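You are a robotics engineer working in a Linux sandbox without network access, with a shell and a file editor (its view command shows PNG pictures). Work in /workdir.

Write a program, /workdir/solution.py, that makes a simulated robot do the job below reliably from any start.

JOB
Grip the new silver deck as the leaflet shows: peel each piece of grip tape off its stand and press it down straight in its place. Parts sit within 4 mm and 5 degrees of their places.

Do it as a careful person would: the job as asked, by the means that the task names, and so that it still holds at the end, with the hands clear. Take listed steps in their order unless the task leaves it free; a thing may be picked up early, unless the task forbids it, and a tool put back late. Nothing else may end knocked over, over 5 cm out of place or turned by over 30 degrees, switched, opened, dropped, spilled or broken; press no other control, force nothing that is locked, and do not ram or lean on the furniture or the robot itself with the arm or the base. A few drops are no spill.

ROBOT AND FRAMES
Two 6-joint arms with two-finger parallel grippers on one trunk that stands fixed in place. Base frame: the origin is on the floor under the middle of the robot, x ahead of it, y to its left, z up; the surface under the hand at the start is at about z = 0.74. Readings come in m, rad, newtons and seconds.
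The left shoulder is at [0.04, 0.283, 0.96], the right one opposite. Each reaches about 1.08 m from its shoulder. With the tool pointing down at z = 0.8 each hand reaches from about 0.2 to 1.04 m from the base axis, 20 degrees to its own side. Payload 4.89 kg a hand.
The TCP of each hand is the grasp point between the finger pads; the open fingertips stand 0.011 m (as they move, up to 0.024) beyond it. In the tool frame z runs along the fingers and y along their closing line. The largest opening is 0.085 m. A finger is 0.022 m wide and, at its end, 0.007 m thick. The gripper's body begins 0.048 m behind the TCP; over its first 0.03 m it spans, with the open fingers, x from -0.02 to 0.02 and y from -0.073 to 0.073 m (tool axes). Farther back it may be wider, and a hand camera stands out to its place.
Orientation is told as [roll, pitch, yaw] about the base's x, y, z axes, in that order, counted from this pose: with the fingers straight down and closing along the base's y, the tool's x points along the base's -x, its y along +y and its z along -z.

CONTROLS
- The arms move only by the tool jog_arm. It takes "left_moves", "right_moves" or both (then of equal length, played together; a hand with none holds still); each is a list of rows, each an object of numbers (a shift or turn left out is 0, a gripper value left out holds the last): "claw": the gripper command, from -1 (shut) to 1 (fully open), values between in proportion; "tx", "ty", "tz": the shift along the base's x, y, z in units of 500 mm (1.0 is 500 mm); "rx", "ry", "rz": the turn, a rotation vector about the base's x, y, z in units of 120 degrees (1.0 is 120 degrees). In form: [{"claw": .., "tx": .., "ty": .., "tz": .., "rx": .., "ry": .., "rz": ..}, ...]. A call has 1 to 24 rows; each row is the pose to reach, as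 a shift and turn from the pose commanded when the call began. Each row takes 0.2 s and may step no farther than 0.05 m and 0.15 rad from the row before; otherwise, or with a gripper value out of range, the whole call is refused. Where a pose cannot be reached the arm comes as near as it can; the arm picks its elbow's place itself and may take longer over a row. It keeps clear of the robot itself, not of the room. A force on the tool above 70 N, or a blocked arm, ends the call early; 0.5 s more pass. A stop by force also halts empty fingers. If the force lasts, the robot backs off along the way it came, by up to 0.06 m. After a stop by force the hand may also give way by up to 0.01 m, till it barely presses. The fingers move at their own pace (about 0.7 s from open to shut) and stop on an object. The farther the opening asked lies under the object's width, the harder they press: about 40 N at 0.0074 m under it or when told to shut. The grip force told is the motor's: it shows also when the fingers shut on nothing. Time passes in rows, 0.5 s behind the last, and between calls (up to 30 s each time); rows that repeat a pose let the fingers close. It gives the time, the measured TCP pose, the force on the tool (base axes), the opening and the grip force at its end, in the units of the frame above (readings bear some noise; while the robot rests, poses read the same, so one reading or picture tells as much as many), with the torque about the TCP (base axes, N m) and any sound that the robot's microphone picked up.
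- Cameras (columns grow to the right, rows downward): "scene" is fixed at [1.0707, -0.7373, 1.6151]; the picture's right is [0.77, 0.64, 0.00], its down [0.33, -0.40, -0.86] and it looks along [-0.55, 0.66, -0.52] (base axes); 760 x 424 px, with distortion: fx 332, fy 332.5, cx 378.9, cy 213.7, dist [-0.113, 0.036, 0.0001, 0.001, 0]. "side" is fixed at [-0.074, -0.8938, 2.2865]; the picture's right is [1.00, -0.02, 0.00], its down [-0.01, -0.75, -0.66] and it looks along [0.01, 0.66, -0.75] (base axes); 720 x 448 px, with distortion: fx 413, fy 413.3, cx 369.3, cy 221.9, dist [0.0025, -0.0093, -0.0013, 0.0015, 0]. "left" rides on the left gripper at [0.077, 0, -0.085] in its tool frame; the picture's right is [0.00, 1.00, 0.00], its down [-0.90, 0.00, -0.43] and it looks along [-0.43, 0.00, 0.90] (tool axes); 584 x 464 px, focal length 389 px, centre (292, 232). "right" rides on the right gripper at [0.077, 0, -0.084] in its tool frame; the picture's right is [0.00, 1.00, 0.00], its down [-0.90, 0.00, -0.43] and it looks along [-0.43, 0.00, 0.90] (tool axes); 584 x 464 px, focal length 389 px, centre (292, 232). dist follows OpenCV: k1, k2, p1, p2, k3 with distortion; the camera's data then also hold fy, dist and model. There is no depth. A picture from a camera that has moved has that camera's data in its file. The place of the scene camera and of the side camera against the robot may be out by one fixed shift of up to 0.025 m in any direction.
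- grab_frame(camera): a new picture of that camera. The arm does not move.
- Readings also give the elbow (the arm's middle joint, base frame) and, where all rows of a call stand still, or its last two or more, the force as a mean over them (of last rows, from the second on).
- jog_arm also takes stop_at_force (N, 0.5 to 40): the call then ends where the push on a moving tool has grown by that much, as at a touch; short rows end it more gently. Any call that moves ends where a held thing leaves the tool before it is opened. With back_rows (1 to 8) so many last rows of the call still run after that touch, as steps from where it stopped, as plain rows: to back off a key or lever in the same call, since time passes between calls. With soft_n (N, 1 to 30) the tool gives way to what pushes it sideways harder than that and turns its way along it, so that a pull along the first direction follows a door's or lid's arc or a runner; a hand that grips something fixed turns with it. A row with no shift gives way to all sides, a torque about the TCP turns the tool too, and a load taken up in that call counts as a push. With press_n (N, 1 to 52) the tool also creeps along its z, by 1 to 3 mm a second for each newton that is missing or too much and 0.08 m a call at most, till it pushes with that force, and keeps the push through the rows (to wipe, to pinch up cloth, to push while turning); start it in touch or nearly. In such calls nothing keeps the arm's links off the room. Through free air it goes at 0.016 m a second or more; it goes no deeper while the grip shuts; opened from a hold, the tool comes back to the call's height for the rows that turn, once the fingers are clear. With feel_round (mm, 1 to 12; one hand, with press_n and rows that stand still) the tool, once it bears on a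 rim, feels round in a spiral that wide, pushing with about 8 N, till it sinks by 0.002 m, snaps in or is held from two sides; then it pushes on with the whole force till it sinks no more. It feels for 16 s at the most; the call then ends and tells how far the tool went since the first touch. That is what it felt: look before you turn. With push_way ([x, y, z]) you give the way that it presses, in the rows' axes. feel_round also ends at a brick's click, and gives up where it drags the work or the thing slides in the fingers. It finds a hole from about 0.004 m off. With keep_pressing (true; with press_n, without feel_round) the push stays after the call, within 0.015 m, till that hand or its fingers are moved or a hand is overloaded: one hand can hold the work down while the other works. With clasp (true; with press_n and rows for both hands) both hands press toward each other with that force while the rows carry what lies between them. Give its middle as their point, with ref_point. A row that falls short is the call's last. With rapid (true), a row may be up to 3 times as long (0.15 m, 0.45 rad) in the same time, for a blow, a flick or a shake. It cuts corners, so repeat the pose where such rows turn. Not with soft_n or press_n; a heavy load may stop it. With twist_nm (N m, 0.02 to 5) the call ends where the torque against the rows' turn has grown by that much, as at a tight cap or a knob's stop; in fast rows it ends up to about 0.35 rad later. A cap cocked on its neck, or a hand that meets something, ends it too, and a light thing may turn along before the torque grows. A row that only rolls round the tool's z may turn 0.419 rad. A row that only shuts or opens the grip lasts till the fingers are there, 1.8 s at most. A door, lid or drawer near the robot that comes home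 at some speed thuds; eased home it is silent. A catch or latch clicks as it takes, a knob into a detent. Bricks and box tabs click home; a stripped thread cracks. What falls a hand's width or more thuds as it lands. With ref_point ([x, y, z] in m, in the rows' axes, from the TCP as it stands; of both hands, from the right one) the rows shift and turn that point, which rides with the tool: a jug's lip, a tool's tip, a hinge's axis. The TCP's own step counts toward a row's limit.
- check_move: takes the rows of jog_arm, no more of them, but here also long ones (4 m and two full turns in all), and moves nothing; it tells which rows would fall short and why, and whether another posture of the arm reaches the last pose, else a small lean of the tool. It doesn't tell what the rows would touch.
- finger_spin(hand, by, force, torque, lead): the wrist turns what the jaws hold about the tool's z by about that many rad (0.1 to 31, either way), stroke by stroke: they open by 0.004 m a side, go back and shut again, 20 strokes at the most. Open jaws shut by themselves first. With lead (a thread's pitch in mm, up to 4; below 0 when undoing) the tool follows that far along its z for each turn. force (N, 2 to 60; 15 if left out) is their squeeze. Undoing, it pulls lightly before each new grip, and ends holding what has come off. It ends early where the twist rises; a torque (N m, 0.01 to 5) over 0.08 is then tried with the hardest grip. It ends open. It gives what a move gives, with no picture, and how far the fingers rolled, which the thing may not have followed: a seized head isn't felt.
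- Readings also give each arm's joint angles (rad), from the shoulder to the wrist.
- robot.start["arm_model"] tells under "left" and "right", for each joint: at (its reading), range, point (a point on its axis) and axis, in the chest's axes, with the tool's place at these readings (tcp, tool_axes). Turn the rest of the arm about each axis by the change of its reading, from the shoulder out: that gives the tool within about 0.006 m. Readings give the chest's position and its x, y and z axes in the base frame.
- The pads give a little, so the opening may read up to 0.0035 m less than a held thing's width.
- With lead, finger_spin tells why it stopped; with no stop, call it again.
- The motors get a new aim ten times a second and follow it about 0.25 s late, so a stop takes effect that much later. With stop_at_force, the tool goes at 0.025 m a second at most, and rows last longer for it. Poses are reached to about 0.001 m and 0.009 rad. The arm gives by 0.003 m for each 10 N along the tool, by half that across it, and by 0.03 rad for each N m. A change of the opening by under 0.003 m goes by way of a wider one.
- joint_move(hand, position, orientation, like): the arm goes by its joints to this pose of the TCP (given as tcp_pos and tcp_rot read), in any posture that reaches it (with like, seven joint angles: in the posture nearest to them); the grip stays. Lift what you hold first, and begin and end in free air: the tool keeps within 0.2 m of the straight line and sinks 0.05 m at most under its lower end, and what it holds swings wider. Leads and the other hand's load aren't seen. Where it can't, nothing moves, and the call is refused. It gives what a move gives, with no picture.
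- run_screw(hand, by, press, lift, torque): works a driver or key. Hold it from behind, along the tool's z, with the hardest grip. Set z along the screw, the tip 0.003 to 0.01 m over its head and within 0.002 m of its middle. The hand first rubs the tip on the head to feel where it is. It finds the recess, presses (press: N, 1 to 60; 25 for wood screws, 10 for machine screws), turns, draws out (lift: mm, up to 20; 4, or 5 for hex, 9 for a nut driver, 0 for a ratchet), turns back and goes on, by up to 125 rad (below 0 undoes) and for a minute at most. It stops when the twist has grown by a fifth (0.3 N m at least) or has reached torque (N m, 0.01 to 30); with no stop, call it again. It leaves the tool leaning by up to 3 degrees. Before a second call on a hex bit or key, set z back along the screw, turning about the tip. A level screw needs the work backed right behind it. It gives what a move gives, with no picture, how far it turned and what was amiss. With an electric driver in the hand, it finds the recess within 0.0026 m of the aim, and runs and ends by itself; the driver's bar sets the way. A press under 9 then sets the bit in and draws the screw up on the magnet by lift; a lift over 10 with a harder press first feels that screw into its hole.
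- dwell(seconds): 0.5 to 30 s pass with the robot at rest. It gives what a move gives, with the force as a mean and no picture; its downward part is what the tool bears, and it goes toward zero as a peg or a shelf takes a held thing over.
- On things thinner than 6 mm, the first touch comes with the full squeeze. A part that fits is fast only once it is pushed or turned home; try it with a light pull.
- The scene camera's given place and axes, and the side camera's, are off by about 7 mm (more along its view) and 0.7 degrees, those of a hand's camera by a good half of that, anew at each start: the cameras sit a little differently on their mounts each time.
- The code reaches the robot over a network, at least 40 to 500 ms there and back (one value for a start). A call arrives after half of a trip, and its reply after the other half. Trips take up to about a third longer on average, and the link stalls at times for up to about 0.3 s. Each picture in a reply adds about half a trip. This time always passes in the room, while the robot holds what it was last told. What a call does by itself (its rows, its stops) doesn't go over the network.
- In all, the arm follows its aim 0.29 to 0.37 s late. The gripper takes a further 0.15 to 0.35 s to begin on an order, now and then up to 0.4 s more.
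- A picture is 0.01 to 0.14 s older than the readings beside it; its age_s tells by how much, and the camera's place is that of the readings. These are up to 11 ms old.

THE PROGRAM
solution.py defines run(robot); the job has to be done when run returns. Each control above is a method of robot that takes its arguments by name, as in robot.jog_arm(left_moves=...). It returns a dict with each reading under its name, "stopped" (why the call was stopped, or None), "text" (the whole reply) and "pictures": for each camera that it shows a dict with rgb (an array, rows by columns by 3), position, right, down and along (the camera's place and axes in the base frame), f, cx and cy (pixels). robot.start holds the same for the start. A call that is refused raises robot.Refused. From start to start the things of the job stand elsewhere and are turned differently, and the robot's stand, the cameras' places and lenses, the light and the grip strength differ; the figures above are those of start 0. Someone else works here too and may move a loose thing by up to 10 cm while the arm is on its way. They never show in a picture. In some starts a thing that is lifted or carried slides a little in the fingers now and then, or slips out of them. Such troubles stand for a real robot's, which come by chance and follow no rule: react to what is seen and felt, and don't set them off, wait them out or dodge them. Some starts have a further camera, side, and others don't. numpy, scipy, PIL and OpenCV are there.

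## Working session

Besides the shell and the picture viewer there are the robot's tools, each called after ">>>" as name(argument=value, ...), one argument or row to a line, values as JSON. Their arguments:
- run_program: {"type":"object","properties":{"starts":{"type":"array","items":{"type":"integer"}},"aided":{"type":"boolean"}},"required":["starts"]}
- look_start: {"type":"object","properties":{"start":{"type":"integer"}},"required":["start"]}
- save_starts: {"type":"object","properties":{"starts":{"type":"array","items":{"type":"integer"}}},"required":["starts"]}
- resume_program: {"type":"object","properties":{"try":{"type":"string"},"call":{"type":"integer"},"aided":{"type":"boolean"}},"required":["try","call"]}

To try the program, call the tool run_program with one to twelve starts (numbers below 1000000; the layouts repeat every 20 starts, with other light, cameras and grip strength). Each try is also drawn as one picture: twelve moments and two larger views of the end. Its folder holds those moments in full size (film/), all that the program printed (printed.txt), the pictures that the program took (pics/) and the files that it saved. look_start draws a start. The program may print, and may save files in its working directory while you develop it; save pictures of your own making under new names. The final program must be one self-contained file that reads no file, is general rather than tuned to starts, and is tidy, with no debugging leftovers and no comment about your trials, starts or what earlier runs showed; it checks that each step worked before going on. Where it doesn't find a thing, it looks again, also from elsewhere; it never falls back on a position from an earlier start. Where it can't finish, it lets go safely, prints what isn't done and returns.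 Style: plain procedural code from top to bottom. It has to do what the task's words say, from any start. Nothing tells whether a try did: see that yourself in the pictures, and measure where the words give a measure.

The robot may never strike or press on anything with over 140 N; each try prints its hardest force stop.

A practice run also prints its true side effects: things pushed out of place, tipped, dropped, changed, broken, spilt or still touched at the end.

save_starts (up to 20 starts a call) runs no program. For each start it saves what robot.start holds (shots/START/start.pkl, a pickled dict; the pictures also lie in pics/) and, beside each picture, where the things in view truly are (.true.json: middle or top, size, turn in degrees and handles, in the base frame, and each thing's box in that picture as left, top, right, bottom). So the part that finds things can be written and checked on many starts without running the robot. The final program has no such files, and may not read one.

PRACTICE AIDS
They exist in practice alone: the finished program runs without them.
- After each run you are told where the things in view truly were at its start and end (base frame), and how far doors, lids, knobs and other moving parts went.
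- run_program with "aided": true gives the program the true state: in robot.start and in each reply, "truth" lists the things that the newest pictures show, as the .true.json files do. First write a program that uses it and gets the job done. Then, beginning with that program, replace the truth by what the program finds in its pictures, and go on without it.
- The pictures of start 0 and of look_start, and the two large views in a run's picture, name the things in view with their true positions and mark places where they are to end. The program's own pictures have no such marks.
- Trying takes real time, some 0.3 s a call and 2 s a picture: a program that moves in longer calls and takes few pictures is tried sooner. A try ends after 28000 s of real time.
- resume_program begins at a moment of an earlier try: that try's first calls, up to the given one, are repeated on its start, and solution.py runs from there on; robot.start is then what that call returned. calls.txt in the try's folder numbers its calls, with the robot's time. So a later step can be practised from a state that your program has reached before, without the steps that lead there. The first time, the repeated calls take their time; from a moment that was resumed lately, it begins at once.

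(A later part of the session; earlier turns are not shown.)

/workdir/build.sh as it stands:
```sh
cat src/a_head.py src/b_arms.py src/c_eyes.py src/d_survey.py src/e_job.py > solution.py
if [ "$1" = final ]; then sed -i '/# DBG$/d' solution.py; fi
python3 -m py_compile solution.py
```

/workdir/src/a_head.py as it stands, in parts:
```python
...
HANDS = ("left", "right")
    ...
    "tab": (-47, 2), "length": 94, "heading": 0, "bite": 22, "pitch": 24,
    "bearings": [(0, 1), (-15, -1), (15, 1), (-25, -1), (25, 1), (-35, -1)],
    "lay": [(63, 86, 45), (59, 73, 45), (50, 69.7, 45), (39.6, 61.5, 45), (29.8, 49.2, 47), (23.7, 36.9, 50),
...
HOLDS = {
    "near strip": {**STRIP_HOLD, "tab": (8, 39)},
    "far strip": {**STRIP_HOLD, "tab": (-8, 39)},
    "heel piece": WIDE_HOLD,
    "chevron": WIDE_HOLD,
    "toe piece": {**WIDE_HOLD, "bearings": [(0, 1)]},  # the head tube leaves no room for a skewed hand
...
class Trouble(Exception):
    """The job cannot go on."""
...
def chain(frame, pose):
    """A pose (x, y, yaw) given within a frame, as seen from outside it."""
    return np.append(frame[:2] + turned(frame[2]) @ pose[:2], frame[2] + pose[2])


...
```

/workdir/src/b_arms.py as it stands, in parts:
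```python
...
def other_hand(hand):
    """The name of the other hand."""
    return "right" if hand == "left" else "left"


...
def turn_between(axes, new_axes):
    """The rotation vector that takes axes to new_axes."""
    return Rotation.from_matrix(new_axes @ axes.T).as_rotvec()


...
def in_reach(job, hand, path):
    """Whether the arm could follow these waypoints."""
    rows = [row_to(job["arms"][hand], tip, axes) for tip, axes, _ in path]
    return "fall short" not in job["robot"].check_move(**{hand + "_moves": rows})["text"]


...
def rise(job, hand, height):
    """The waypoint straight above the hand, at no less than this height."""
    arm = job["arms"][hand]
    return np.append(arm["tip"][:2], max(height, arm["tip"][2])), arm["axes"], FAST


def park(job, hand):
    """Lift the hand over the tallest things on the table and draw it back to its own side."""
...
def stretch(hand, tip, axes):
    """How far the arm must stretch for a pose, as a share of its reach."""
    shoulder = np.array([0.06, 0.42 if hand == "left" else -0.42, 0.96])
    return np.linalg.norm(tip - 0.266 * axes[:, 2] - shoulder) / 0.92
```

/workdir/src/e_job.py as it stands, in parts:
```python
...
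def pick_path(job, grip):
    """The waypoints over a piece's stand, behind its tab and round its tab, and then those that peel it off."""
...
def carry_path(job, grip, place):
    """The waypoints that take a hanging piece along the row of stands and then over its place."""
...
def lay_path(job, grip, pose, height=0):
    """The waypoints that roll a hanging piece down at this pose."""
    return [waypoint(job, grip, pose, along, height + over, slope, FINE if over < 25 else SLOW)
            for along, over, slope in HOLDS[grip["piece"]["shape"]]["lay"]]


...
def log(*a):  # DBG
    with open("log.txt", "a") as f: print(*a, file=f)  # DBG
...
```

```bash
cd /workdir && cat src/e_job.py
```

```text
# ---------------------------------------------------------------- handling a piece

def waypoint(job, grip, pose, along, height, slope, pace):
    """A waypoint over a piece at this pose: mm along it from its tab, mm over the deck's top, degrees of slope."""
    hold = HOLDS[grip["piece"]["shape"]]
    heading = np.degrees(pose[2]) + hold["heading"]
    xy = hold["tab"] + along * turned(np.radians(hold["heading"]))[:, 0]
    lead = hold["bite"] / 2 * abs(np.sin(np.radians(grip["skew"]))) * MM  # of a skewed finger's front corner
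    tip = spot(pose, xy, job["level"] + height * MM) - lead * tool_axes(heading, slope)[:, 2]
    return tip, tool_axes(heading, slope, grip["skew"], grip["side"]), pace


def pick_path(job, grip):
    """The waypoints over a piece's stand, behind its tab and round its tab, and then those that peel it off."""
    def at(along, height, slope, pace):
        return waypoint(job, grip, grip["piece"]["pose"], along, STAND_HEIGHT + height, slope, pace)

    tip, axes, _ = at(12, 2.5, 25, SLOW)
    return [at(-30, 100, 40, FAST), (tip - 0.026 * axes[:, 2], axes, STEADY), (tip, axes, SLOW),
            at(14, 14, 35, SLOW), at(19, 32, 45, SLOW), at(27, 55, 50, SLOW), at(35, 110, 50, STEADY)]


def carry_path(job, grip, place):
    """The waypoints that take a hanging piece along the row of stands and then over its place."""
    deck_pose = job["deck"]["pose"]
    in_row = chain(deck_pose, np.array([within(deck_pose, grip["piece"]["pose"])[0], place[1], 0]))
    along, _, slope = HOLDS[grip["piece"]["shape"]]["lay"][0]
    return [waypoint(job, grip, in_row, 35, STAND_HEIGHT + 110, 50, CARRY),
            waypoint(job, grip, chain(deck_pose, place), along, 125, slope, CARRY)]


def lay_path(job, grip, pose, height=0):
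    """The waypoints that roll a hanging piece down at this pose."""
    return [waypoint(job, grip, pose, along, height + over, slope, FINE if over < 25 else SLOW)
            for along, over, slope in HOLDS[grip["piece"]["shape"]]["lay"]]


def error_of(goal, pose):
    """How many mm and degrees a pose is off."""
    error = within(goal, pose)
    return np.linalg.norm(error[:2]) / MM, abs(np.degrees(error[2]))


def choose_grip(job, piece, place):
    """The easiest hand and bearing that reach all the way from the piece's stand to its place."""
    options = []
    for hand in HANDS:
        for skew, side in HOLDS[piece["shape"]]["bearings"]:
            grip = {"piece": piece, "hand": hand, "skew": skew, "side": side}
            path = (pick_path(job, grip) + carry_path(job, grip, place)
                    + lay_path(job, grip, chain(job["deck"]["pose"], place)))
            odd = abs(skew - HOLDS[piece["shape"]]["bearings"][0][0])
            options.append((max(stretch(hand, tip, axes) for tip, axes, _ in path) + 0.004 * odd, grip, path))
    for _, grip, path in sorted(options, key=lambda option: option[0]):
        hand = grip["hand"]
        park(job, other_hand(hand))
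        if np.linalg.norm(turn_between(job["arms"][hand]["axes"], path[0][1])) > 2:
            park(job, hand)  # unwinds the wrist
        if in_reach(job, hand, [rise(job, hand, job["level"] + 0.08)] + path):
            log("  grip", piece["colour"], piece["shape"], hand, grip["skew"], round(_, 3))  # DBG
            return grip
    raise Trouble(f"the {piece['colour']} {piece['shape']} is out of reach")


def peel(job, grip):
    """Pinch a piece's free end and peel it off its stand. Tells whether it came off."""
    hand, piece = grip["hand"], grip["piece"]
    above = pick_path(job, grip)[0]
    if not move(job, hand, [rise(job, hand, job["level"] + 0.08), above, above], opening=0.03):
        return False
    view = look(job, hand)
    pose = locate(job, view, piece, 12 * MM, 4)
    log("  pick", None if pose is None else within(piece["pose"], pose) * U, job["reply"]["clock"])  # DBG
    if pose is None or colour_of(job, view, {**piece, "pose": pose}) != piece["colour"]:
        return False
    if max(error_of(piece["pose"], pose)) > 3:
        piece["pose"] = pose

    above, behind, pinch, *lift = pick_path(job, grip)
    if move(job, hand, [behind]) and move(job, hand, [pinch], stop_at_force=8) and set_fingers(job, hand, 0) < 3 * MM:
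        log("  shut", job["reply"][hand + "_grip_width"], job["reply"][hand + "_force"])  # DBG
        move(job, hand, lift + lift[-1:])
        log("  peeled", job["reply"][hand + "_grip_width"], job["reply"][hand + "_force"])  # DBG
        return locate(job, look(job, hand), piece, 12 * MM, 8) is None
    move(job, hand, [behind, above], opening=0.03)
    return False


def carry(job, grip, place):
    """Carry a piece over its place; if the deck has been moved meanwhile, find it anew."""
    hand, deck = grip["hand"], job["deck"]
    path = carry_path(job, grip, place)
    for _ in range(3):
        move(job, hand, path + path[-1:])
        view = look(job, hand)
        seen = {**deck, "pose": refine(job, view, deck)}
        shift, turn = error_of(chain(deck["pose"], place), chain(seen["pose"], place))
        log("  hover", within(chain(deck["pose"], place), chain(seen["pose"], place)) * U, round(agreement(job, view, seen), 2), job["reply"][hand + "_grip_width"])  # DBG
        if agreement(job, view, seen) > 0.5 and shift < 3 and turn < 1:
            return
        before = deck["pose"]
        survey(job)
        grip["piece"]["pose"] = chain(deck["pose"], within(before, grip["piece"]["pose"]))
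        path = carry_path(job, grip, place)
        for either in HANDS:
            park(job, either)
    raise Trouble("the deck is not where it was found")


def lay(job, grip, goal):
    """Roll the piece down and measure it; lift it and lay it anew until it is in place."""
    hand, shape = grip["hand"], grip["piece"]["shape"]
    model = {**piece_model(shape, on_stand=False), "pose": goal}
    flat = part_of(model, from_tab(shape, model["points"]) > 36)
    aim = goal
    for attempt in range(6):
        path = lay_path(job, grip, aim)
        move(job, hand, [(*path[0][:2], STEADY)] + [path[0]] * 2 + path[1:])
        view = look(job, hand)
        pose = locate(job, view, flat, 16 * MM, 14)
        log("  lay", None if pose is None else within(goal, pose) * U, job["reply"][hand + "_grip_width"], job["reply"][hand + "_force"])  # DBG
        if pose is not None: log("  end", within(goal, refine(job, view, {**part_of(model, from_tab(shape, model["points"]) > HOLDS[shape]["length"] - 12), "pose": pose})) * U, "deck", within(goal, chain(refine(job, view, job["deck"]), within(job["deck"]["pose"], goal))) * U, visible(job, view, flat).mean().round(2), round(agreement(job, view, {**flat, "pose": pose}), 2), (read_pose(job["reply"], hand)[0] - path[-1][0]) * 1000)  # DBG
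        if pose is not None:
            shift, turn = error_of(goal, pose)
            if shift < 1.5 + 0.3 * attempt and turn < 2 + 0.3 * attempt:
                return
            aim = chain(goal, within(goal, aim) - 0.8 * within(goal, pose))
        move(job, hand, path[-2::-1])
    raise Trouble(f"the {grip['piece']['colour']} {shape} could not be laid in its place")


def let_go(job, hand):
    """Open the fingers in two stages, so that the tab peels off the rear one and springs flat, and rise."""
    arm = job["arms"][hand]
    set_fingers(job, hand, 0.01)
    move(job, hand, [(arm["tip"] + 2 * MM * UP, arm["axes"], FINE)] * 4, opening=0.04)
    move(job, hand, [(arm["tip"] + np.array([-0.01, 0, 0.06]), arm["axes"], STEADY)] * 2)


def press_spots(shape):
    """Spots (mm) that cover a piece, in rows from its far end to its tab."""
    hold = HOLDS[shape]
    frame = turned(np.radians(hold["heading"]))
    outline = (np.array(OUTLINES[shape]) @ frame).astype(np.float32)
    half = hold["length"] / 2 - 6
    spots = []
    for row, along in enumerate(np.linspace(half, -half, int(np.ceil(half / 6)) + 1)):
        inside = [across for across in range(-30, 31) if cv2.pointPolygonTest(outline, (along, across), False) >= 0]
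        count = int(np.ceil((inside[-1] - inside[0]) / hold["pitch"]))
        middles = np.linspace(inside[0], inside[-1], 2 * count + 1)[1::2]
        spots += [frame @ [along, across] for across in middles[::(-1) ** row]]
    return spots


def press(job, grip, pose):
    """Press a laid piece down all over with the shut fingertips. Tells whether each round of presses bore on it."""
    hand = grip["hand"]
    spots = [spot(pose, xy, job["level"] + MM) for xy in press_spots(grip["piece"]["shape"])]
    for slope in (90, 80, 70, 62, 55):
        axes = tool_axes(np.degrees(job["deck"]["pose"][2]), slope, 0, grip["side"])
        if max(stretch(hand, point, axes) for point in spots) < 0.96:
            break
    if slope < 90:  # a leaning hand touches with the edge of its lower finger
        spots = [point + 7 * MM * grip["side"] * axes[:, 1] for point in spots]
    hover = 6 * MM * UP
    move(job, hand, [(spots[0] + 0.04 * UP, axes, FAST), (spots[0] + hover, axes, STEADY)], opening=0.0)

    # The arm gives like a spring, so the depth aimed at under the tape sets the force.
    depth, last, firm = 9 * MM, spots[0], True
    for batch in [spots[:1]] + [spots[k:k + 4] for k in range(0, len(spots), 4)]:
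        for _ in range(4):
            path = []
            for point in batch:
                down = (point - depth * UP, axes, (depth + 6.1 * MM) / 2)
                path += [(last + hover, axes, FAST), (point + hover, axes, FAST), down, down, down]
                last = point
            move(job, hand, path)
            force = job["reply"][hand + "_force"][2]
            log("  press", slope, round(depth * 1000, 1), job["reply"][hand + "_force"])  # DBG
            depth = float(np.clip(depth + (PRESS_FORCE - force) * 0.4 * MM, 4 * MM, 20 * MM))
            if force > 0.7 * PRESS_FORCE:
                break
        else:
            firm = False
    move(job, hand, [(last + hover, axes, STEADY)] + [(last + 0.08 * UP, axes, FAST)] * 2)
    return firm


def fetch(job, colour, shape, place):
    """Get such a piece off its stand, looking afresh when that fails. Gives the grip that holds it."""
    for _ in range(4):
        goal = chain(job["deck"]["pose"], place)
        fitting = [piece for piece in job["pieces"] if (piece["colour"], piece["shape"]) == (colour, shape)]
        if fitting:
            piece = min(fitting, key=lambda piece: np.linalg.norm((piece["pose"] - goal)[:2]))
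            grip = choose_grip(job, piece, place)
            if peel(job, grip):
                job["pieces"] = [other for other in job["pieces"] if other is not piece]
                return grip
        survey(job)
    raise Trouble(f"the {colour} {shape} could not be taken from its stand")


def do_step(job, colour, shape, place_mm):
    """One step of the leaflet. Gives how many mm and degrees the piece lies from its place."""
    deck, place = job["deck"], np.append(place_mm, 0) * MM
    grip = fetch(job, colour, shape, place)
    hand = grip["hand"]
    carry(job, grip, place)
    goal = chain(deck["pose"], place)
    lay(job, grip, goal)
    let_go(job, hand)
    laid = {**piece_model(shape, on_stand=False), "pose": goal}
    pose = locate(job, look(job, hand), laid, 20 * MM, 14)
    log("  released", None if pose is None else within(goal, pose) * U)  # DBG
    if pose is None:
        raise Trouble(f"the {colour} {shape} is not in its place")
    if not press(job, grip, pose):
        raise Trouble(f"the {colour} {shape} could not be pressed down")
    pose = locate(job, look(job, hand), {**laid, "pose": pose}, 6 * MM, 2)
    log("  pressed", None if pose is None else within(goal, pose) * U, job["reply"]["clock"])  # DBG
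    if pose is None:
        raise Trouble(f"the {colour} {shape} is not in its place")
    on_deck = within(deck["pose"], pose)
    deck["points"] = np.vstack([deck["points"], in_room(laid["points"], on_deck, 0)])
    deck["normals"] = np.vstack([deck["normals"], laid["normals"] @ turned(on_deck[2]).T])
    return error_of(goal, pose)


U = np.array([1000, 1000, 57.3])  # DBG
def log(*a):  # DBG
    with open("log.txt", "a") as f: print(*a, file=f)  # DBG
np.set_printoptions(precision=2, suppress=True, linewidth=200)  # DBG
def run(robot):
    job = {
        "robot": robot,
        "reply": robot.start,
        "arms": {hand: dict(zip(("tip", "axes"), read_pose(robot.start, hand))) for hand in HANDS},
        "mounts": {hand: np.zeros(6) for hand in HANDS},
        "level": FIRST_LEVEL,
        "deck": deck_model(),
        "pieces": [],
    }
    steps = list(STEPS)
    try:
        survey(job)
        while steps:
            do_step(job, *steps[0])
            steps.pop(0)
        print("All nine pieces are pressed down in their places.")
    except (Trouble, robot.Refused) as trouble:
        print(f"Stopped: {trouble}. Not done:", ", ".join(f"{colour} {shape}" for colour, shape, _ in steps))
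    for hand in HANDS:
        park(job, hand)
```

```bash
cd /workdir && cat src/c_eyes.py
```

```text
# ---------------------------------------------------------------- seeing

def project(view, mount, points):
    """Pixels of points. mount is how the camera sits against its given pose: a shift and a turn."""
    seen = (points - view["position"]) @ view["axes"] - mount[:3]
    seen = seen @ Rotation.from_rotvec(mount[3:]).as_matrix()
    return view["f"] * seen[..., :2] / np.maximum(seen[..., 2:], 0.01) + view["centre"]


def sample(image, pixels):
    """The image's values at a grid of pixels; 0 outside it."""
    pixels = np.clip(pixels, -9, 9999).astype(np.float32)
    return cv2.remap(image, pixels[..., 0], pixels[..., 1], cv2.INTER_LINEAR)


def look(job, hand):
    """A picture from a hand's camera, with a mask of what the fingers leave free."""
    picture = job["robot"].grab_frame(camera=hand)["pictures"][hand]
    rgb = np.asarray(picture["rgb"], np.float32)
    camera_axes = np.column_stack([picture[name] for name in ("right", "down", "along")])
    view = {
        "hand": hand,
        "position": np.array(picture["position"]),
        "axes": Rotation.from_matrix(camera_axes).as_matrix(),
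        "f": picture["f"],
        "centre": np.array([picture["cx"], picture["cy"]]) - 0.5,
        "rgb": rgb,
        "light": cv2.GaussianBlur(np.log(rgb[..., 1] + 20), (0, 0), 0.7),  # all tapes are dark in green
    }
    tip, axes = read_pose(job["reply"], hand)
    half_gap = job["reply"][hand + "_grip_width"] / 2
    drawn_in = np.interp(half_gap, [0.0125, 0.025, 0.035, 0.0425], [0, 0.003, 0.008, 0.013])
    free = np.zeros(rgb.shape[:2], np.uint8)
    free[1:-1, 1:-1] = 1
    for hull in np.array(FINGER_HULLS[0]) * MM, np.array(FINGER_HULLS[1]) * MM:
        for side in (-1, 1):
            corners = np.array([(x, side * (half_gap + out), -drawn_in - back)
                                for back, out, half in hull for x in (-half, half)])
            pixels = project(view, job["mounts"][hand], tip + corners @ axes.T)
            cv2.fillConvexPoly(free, cv2.convexHull(pixels.astype(np.int32)), 0)
    view["free"] = cv2.erode(free, np.ones((21, 21), np.uint8))
    return view


def visible(job, view, thing):
    """Which of a thing's edge points the picture should show."""
    pixels = project(view, job["mounts"][view["hand"]], in_room(thing["points"], thing["pose"], job["level"]))
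    return sample(view["free"], pixels[None])[0] > 0


def search(job, view, thing, reach, turns, most=1):
    """The best matches of a thing's outline within reach of its pose, as (score, pose); 1 is a perfect score."""
    middle = thing["points"][:, :2].mean(axis=0)
    spokes = thing["points"][:, :2] - middle
    centre = chain(thing["pose"], np.append(middle, 0))
    span, rim = int(reach / MM), int(np.linalg.norm(spokes, axis=1).max() / MM) + 2
    line = np.arange(-span - rim, span + rim + 1) * MM
    height = job["level"] + np.median(thing["points"][:, 2])
    grid = np.stack(np.broadcast_arrays(centre[0] + line[:, None], centre[1] + line, height), axis=-1)
    pixels = project(view, job["mounts"][view["hand"]], grid)
    along_x, along_y = np.gradient(cv2.GaussianBlur(sample(view["light"], pixels), (0, 0), 0.8))
    weight = sample(view["free"], pixels) / (np.hypot(along_x, along_y) + 0.02) / len(spokes)
    along_x, along_y = along_x * weight, along_y * weight

    size = 2 * span + 1
    yaws = centre[2] + np.radians(turns)
    scores = np.zeros((len(yaws), size, size), np.float32)
    for score, yaw in zip(scores, yaws):
        cells = np.rint(spokes @ turned(yaw).T / MM).astype(int) + rim
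        for (i, j), (nx, ny) in zip(cells, (thing["normals"] @ turned(yaw).T).tolist()):
            score += nx * along_x[i:i + size, j:j + size] + ny * along_y[i:i + size, j:j + size]
    matches = []
    for _ in range(most):
        k, i, j = np.unravel_index(np.argmax(scores), scores.shape)
        found = np.array([centre[0] + (i - span) * MM, centre[1] + (j - span) * MM, yaws[k]])
        matches.append((float(scores[k, i, j]), chain(found, np.append(-middle, 0))))
        scores[:, max(0, i - 40):i + 40, max(0, j - 40):j + 40] = 0
    return matches


def trace_edges(job, view, thing, reach):
    """The picture's edges within reach (pixels) of a thing's outline: model points, pixels, edge normals."""
    shown = part_of(thing, visible(job, view, thing))
    if not len(shown["points"]):
        return np.zeros((0, 3)), np.zeros((0, 2)), np.zeros((0, 2))
    mount = job["mounts"][view["hand"]]
    points = in_room(shown["points"], thing["pose"], job["level"])
    normals = np.pad(shown["normals"] @ turned(thing["pose"][2]).T, ((0, 0), (0, 1)))
    pixels = project(view, mount, points)
    along = project(view, mount, points + MM * np.cross(UP, normals)) - pixels
    along /= np.linalg.norm(along, axis=1, keepdims=True) + 1e-9
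    across = along[:, ::-1] * [-1, 1]
    steps = np.arange(-reach - 1, reach + 1.1, 0.5)
    profiles = np.mean([sample(view["light"], (pixels + aside * along)[:, None] + across[:, None] * steps[:, None])
                        for aside in (-1.5, 0, 1.5)], axis=0)
    slopes = profiles[:, 2:] - profiles[:, :-2]
    best = np.argmax(slopes[:, 1:-1], axis=1) + 1
    before, peak, after = (slopes[np.arange(len(best)), best + k] for k in (-1, 0, 1))
    offsets = steps[best + 1] + 0.25 * np.clip((before - after) / (before - 2 * peak + after - 1e-9), -1, 1)
    clear = (peak > 0.06) & (peak >= np.maximum(before, after))
    return shown["points"][clear], (pixels + across * offsets[:, None])[clear], across[clear]


def misfit(view, mount, level, pose, edges):
    """How many pixels traced edges lie from a model at this pose."""
    points, pixels, across = edges
    return np.sum((project(view, mount, in_room(points, pose, level)) - pixels) * across, axis=1)


def agreement(job, view, thing):
    """The share of a thing's visible outline that the picture shows where it should be."""
    edges = trace_edges(job, view, thing, 2)
    return len(edges[0]) / max(12, visible(job, view, thing).sum())


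def refine(job, view, thing):
    """The pose, close to the thing's own, at which its outline fits the picture best."""
    mount, pose = job["mounts"][view["hand"]], thing["pose"]
    unit = np.array([MM, MM, np.radians(1)])
    for reach in (4, 2):
        edges = trace_edges(job, view, {**thing, "pose": pose}, reach)
        fit = least_squares(
            lambda change: np.append(misfit(view, mount, job["level"], pose + change * unit, edges), 0.2 * change),
            np.zeros(3), loss="cauchy", f_scale=reach / 4)
        pose = pose + fit.x * unit
    return pose


def locate(job, view, thing, reach, swing):
    """Find a thing within reach and swing (degrees) of its pose; None if the picture does not show it there."""
    rough = search(job, view, thing, reach, np.arange(-swing, swing + 1, 2))[0][1]
    found = {**thing, "pose": refine(job, view, {**thing, "pose": rough})}
    return found["pose"] if agreement(job, view, found) > 0.6 else None


def colour_of(job, view, piece):
    """Whether the inside of a piece is black, blue or red."""
    inside = in_room(piece["points"] * [0.4, 0.4, 1], piece["pose"], job["level"])
    pixels = project(view, job["mounts"][view["hand"]], inside)
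    red, green, blue = np.median(sample(view["rgb"], pixels[None])[0], axis=0) + 10
    if red > 1.6 * max(green, blue):
        return "red"
    return "blue" if blue > 1.45 * max(red, green) else "black"


def adjust(job, sightings, things):
    """Fit the things' poses, the deck's height and the cameras' mounts to (view, thing, edges) sightings."""
    unit = np.concatenate([[MM], np.tile([MM] * 3 + [np.radians(0.1)] * 3, 2),
                           np.tile([MM, MM, np.radians(1)], len(things))])
    first = np.concatenate([[job["level"]], *(job["mounts"][hand] for hand in HANDS),
                            *(thing["pose"] for thing in things)])

    def unpack(change):
        values = first + change * unit
        return values[0], dict(zip(HANDS, values[1:13].reshape(2, 6))), values[13:].reshape(-1, 3)

    def misfits(change):
        level, mounts, poses = unpack(change)
        return np.concatenate([misfit(view, mounts[view["hand"]], level, poses[index], edges)
                               for view, index, edges in sightings] + [0.05 * change])

    change = least_squares(misfits, np.zeros(len(unit)), loss="soft_l1", max_nfev=12).x
    change = least_squares(misfits, change, loss="cauchy", f_scale=0.5, max_nfev=12).x
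    job["level"], job["mounts"], poses = unpack(change)
    for thing, pose in zip(things, poses):
        thing["pose"] = pose
```

```bash
cd /workdir && cat src/d_survey.py; cat dev/stats.py
```

```text
# ---------------------------------------------------------------- finding the kit

def take_view(job, hand, tip, axes):
    """Go to a pose in free air and take a picture from there."""
    move(job, hand, [(tip, axes, FAST)] * 2)
    return look(job, hand)


def find_deck(job):
    """Look over the table, from one place after another, for the deck's pronged rear end."""
    deck = job["deck"]
    rear = part_of(deck, deck["points"][:, 1] > -70 * MM)
    for hand, x, y in [("left", 0.64, 0.22), ("left", 0.76, 0.32), ("left", 0.74, 0.08), ("left", 0.5, 0.25),
                       ("right", 0.64, -0.1)]:
        for other in HANDS:
            park(job, other)
        view = take_view(job, hand, np.array([x, y, job["level"] + 0.33]), TOOL_DOWN)
        rear["pose"] = np.array([x + 0.16, y, 0.0])
        score, rear["pose"] = search(job, view, rear, 0.25, np.arange(-40, 41, 2))[0]
        if score > 0.35:
            deck["pose"] = refine(job, view, rear)
            deck["pose"] = refine(job, view, deck)
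            return True
    return False


def find_pieces(job, views):
    """The pieces that lie on stands beside the deck, each with its pose and colour."""
    deck_pose = job["deck"]["pose"]
    matches = []
    for view in views:
        beneath = np.append(view["position"][:2] + [0.1, 0], deck_pose[2])
        for shape in OUTLINES:
            model = {**piece_model(shape, on_stand=True), "pose": beneath}
            matches += [(score, view, {**model, "pose": pose})
                        for score, pose in search(job, view, model, 0.33, np.arange(-6, 7, 3), most=6)]
    pieces = []
    for score, view, piece in sorted(matches, key=lambda match: -match[0]):
        beside_deck = 0.09 < -within(deck_pose, piece["pose"])[0] < 0.3
        apart = all(np.linalg.norm((piece["pose"] - other["pose"])[:2]) > 0.06 for other in pieces)
        if score > 0.6 and beside_deck and apart:
            pieces.append({**piece, "colour": colour_of(job, view, piece)})
    return pieces


def survey_once(job):
    """View the kit from several sides with each hand; this also shows how the cameras sit on their mounts."""
    deck = job["deck"]
    yaw = np.degrees(deck["pose"][2])
    stations = {
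        "left": [((-160, 10), 0.3, (90, 90, 0, 1)), ((-130, 190), 0.2, (-90, 60, 15, -1)),
                 ((-100, -30), 0.17, (0, 85, 0, 1)), ((-215, -30), 0.17, (0, 48, 0, 1))],
        "right": [((-160, -410), 0.3, (90, 90, 0, 1)), ((-170, -500), 0.22, (90, 60, -15, 1)),
                  ((-130, -290), 0.2, (0, 80, 0, 1)), ((-215, -340), 0.17, (0, 48, 0, 1))],
    }
    views = {}
    for hand in HANDS:
        park(job, other_hand(hand))
        views[hand] = [take_view(job, hand, spot(deck["pose"], xy, job["level"] + height),
                                 tool_axes(yaw + heading, *bearing))
                       for xy, height, (heading, *bearing) in stations[hand]]
    job["pieces"] = find_pieces(job, [views[hand][0] for hand in HANDS])
    things = [deck] + job["pieces"]
    all_views = views["left"] + views["right"]

    sightings = []
    for view in all_views:
        for index, thing in enumerate(things):
            shown = part_of(thing, visible(job, view, thing))
            if len(shown["points"]) >= min(60, 0.8 * len(thing["points"])):
                pose = locate(job, view, shown, 28 * MM, 2)
                if pose is not None:
                    sightings.append((view, index, trace_edges(job, view, {**thing, "pose": pose}, 4)))
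    if not sightings:
        return False
    adjust(job, sightings, things)
    for reach in (4, 2):
        adjust(job, [(view, index, trace_edges(job, view, thing, reach))
                     for view in all_views for index, thing in enumerate(things)], things)
    shares = [np.average([agreement(job, view, thing) for thing in things],
                         weights=[visible(job, view, thing).sum() + 1e-6 for thing in things]) for view in all_views]
    log("SHARES", np.round(shares, 2), "level", job["level"] * 1000, "deck", deck["pose"] * U, "mounts", [(m * ([1000] * 3 + [57.3] * 3)).round(2).tolist() for m in job["mounts"].values()], len(job["pieces"]))  # DBG
    return min(shares) > 0.55


def survey(job):
    """Find the deck and the pieces afresh, until all the views agree on where they are."""
    for _ in range(3):
        if find_deck(job) and survey_once(job):
            return
        job["mounts"] = {hand: np.zeros(6) for hand in HANDS}
        job["level"] = FIRST_LEVEL
    raise Trouble("the deck was not found")

import sys,re,glob,numpy as np
np.set_printoptions(precision=1,suppress=True,linewidth=200)
def vec(l): 
    m=re.search(r'\[([^\]]*)\]',l); return np.array([float(x) for x in m.group(1).replace(',',' ').split()]) if m and 'None' not in l.split('[')[0] else np.full(3,np.nan)
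rows=[]
for d in sorted(glob.glob('runs/%s_start*'%sys.argv[1]),key=lambda d:int(d.split('start')[1])):
    k=-1;cur=None
    for l in open(d+'/log.txt'):
        if l.startswith('  hover'): k+=1;cur={'d':d,'k':k,'lay':[]}
        elif l.startswith('  lay'): cur['lay'].append(vec(l))
        elif l.startswith('  released'): cur['rel']=vec(l); rows.append(cur)
        elif l.startswith('  pressed'): cur['pr']=vec(l)
for name,sel in (('strips',lambda r:r['k']<2),('wide',lambda r:r['k']>=2)):
    R=[r for r in rows if sel(r)]
    if not R: continue
    F=np.array([r['lay'][0] for r in R]); L=np.array([r['lay'][-1] for r in R]); E=np.array([r['rel'] for r in R]); P=np.array([r.get('pr',np.full(3,np.nan)) for r in R])
    print(name,len(R),'lays',np.mean([len(r['lay']) for r in R]).round(2))
    for t,A in (('first',F),('last',L),('jump',E-L),('released',E),('press shift',P-E),('pressed',P)):
        print('  %-12s'%t,'mean',np.nanmean(A,0),'sd',np.nanstd(A,0),'max',np.nanmax(abs(A),0))
    for r,j,p in zip(R,E-L,P):
        if not (np.hypot(*j[:2])<2 and abs(j[2])<2.5) or not (np.hypot(*p[:2])<2.5): print('    ',r['d'],r['k'],'last',r['lay'][-1],'rel',r['rel'],'pr',p)
```

View /workdir/start0/pics/000_scene.png

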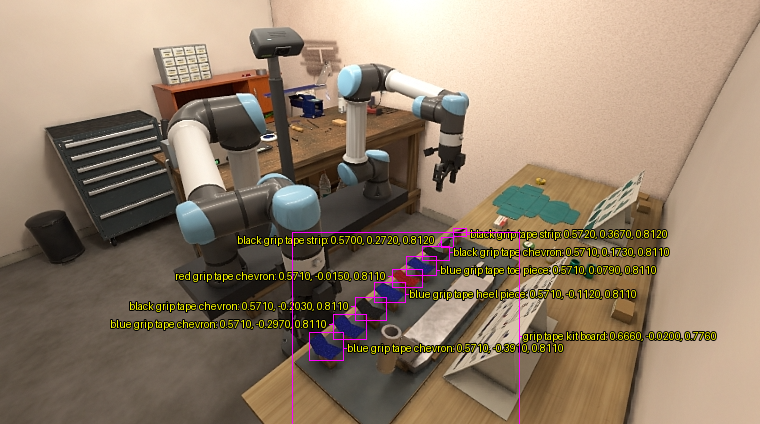

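```bash
cd /workdir && ls; ls runs | tail -30; ls dev; ls shots | head -30
```

```text
__pycache__
build.sh
dev
pics
runs
shots
solution.py
src
start0
tmp
015_start0
015_start11
015_start17
015_start18
015_start24
015_start3
016_start0
016_start1
016_start11
016_start14
016_start17
016_start18
016_start2
016_start3
016_start4
016_start5
016_start6
016_start7
017_start2
018_start2
018_start3
019_start0
019_start1
019_start2
019_start3
019_start4
019_start5
019_start6
019_start7
020_start4
bundle0.py
elastica.py
expA.py
expR.py
exp_arm.py
geo.py
kin.py
leaf.py
lib.py
mont.py
off.py
sol_016.py
stats.py
0
1
10
11
12
13
14
15
16
17
18
19
2
20
21
22
23
24
25
26
27
28
29
3
4
5
6
7
8
9
```

```bash
cd /workdir && python3 - <<'EOF'
import re
p='src/a_head.py'; s=open(p).read()
s=s.replace('"bearings": [(0, 1), (-15, -1), (15, 1), (-25, -1), (25, 1), (-35, -1)],','"bearings": [(0, 1), (-15, -1), (15, 1), (-25, -1), (25, 1), (-35, -1)],')
s=s.replace('[(0, 1), (-15, -1), (15, 1), (-25, -1), (25, 1), (-35, -1)]','[(0, 1), (-15, -1), (-25, -1), (-35, -1), (15, 1), (25, 1)]')
open(p,'w').write(s)
p='src/e_job.py'; s=open(p).read()
a=s.index('def choose_grip'); b=s.index('def peel')
s=s[:a]+'''def whole_path(job, grip, place):
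    """All the waypoints from a piece's stand to its place."""
    goal = chain(job["deck"]["pose"], place)
    return pick_path(job, grip) + carry_path(job, grip, place) + lay_path(job, grip, goal)


def choose_grip(job, piece, place):
    """The nearer hand, in the first bearing that reaches all the way from the piece's stand to its place."""
    grips = {hand: [{"piece": piece, "hand": hand, "skew": skew, "side": side}
                    for skew, side in HOLDS[piece["shape"]]["bearings"]] for hand in HANDS}
    effort = {hand: max(stretch(hand, tip, axes) for tip, axes, _ in whole_path(job, grips[hand][0], place))
              for hand in HANDS}
    for hand in sorted(HANDS, key=effort.get):
        park(job, other_hand(hand))
        for grip in grips[hand]:
            path = whole_path(job, grip, place)
            if np.linalg.norm(turn_between(job["arms"][hand]["axes"], path[0][1])) > 2:
                park(job, hand)  # unwinds the wrist
            if in_reach(job, hand, [rise(job, hand, job["level"] + 0.08)] + path):
                log("  grip", piece["colour"], piece["shape"], hand, grip["skew"], round(effort[hand], 3))  # DBG
                return grip
    raise Trouble(f"the {piece['colour']} {piece['shape']} is out of reach")


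'''+s[b:]
open(p,'w').write(s)
EOF
bash build.sh && grep -n bearings src/a_head.py
```

```text
44:# width of tape between the fingers. "bearings" are the hand's possible (skew, side), and "pitch" is the spacing
49:    "length": 78, "heading": -90, "bite": 9, "pitch": 14, "bearings": [(25, -1), (15, -1), (35, -1)],
55:    "bearings": [(0, 1), (-15, -1), (-25, -1), (-35, -1), (15, 1), (25, 1)],
64:    "toe piece": {**WIDE_HOLD, "bearings": [(0, 1)]},  # the head tube leaves no room for a skewed hand
```

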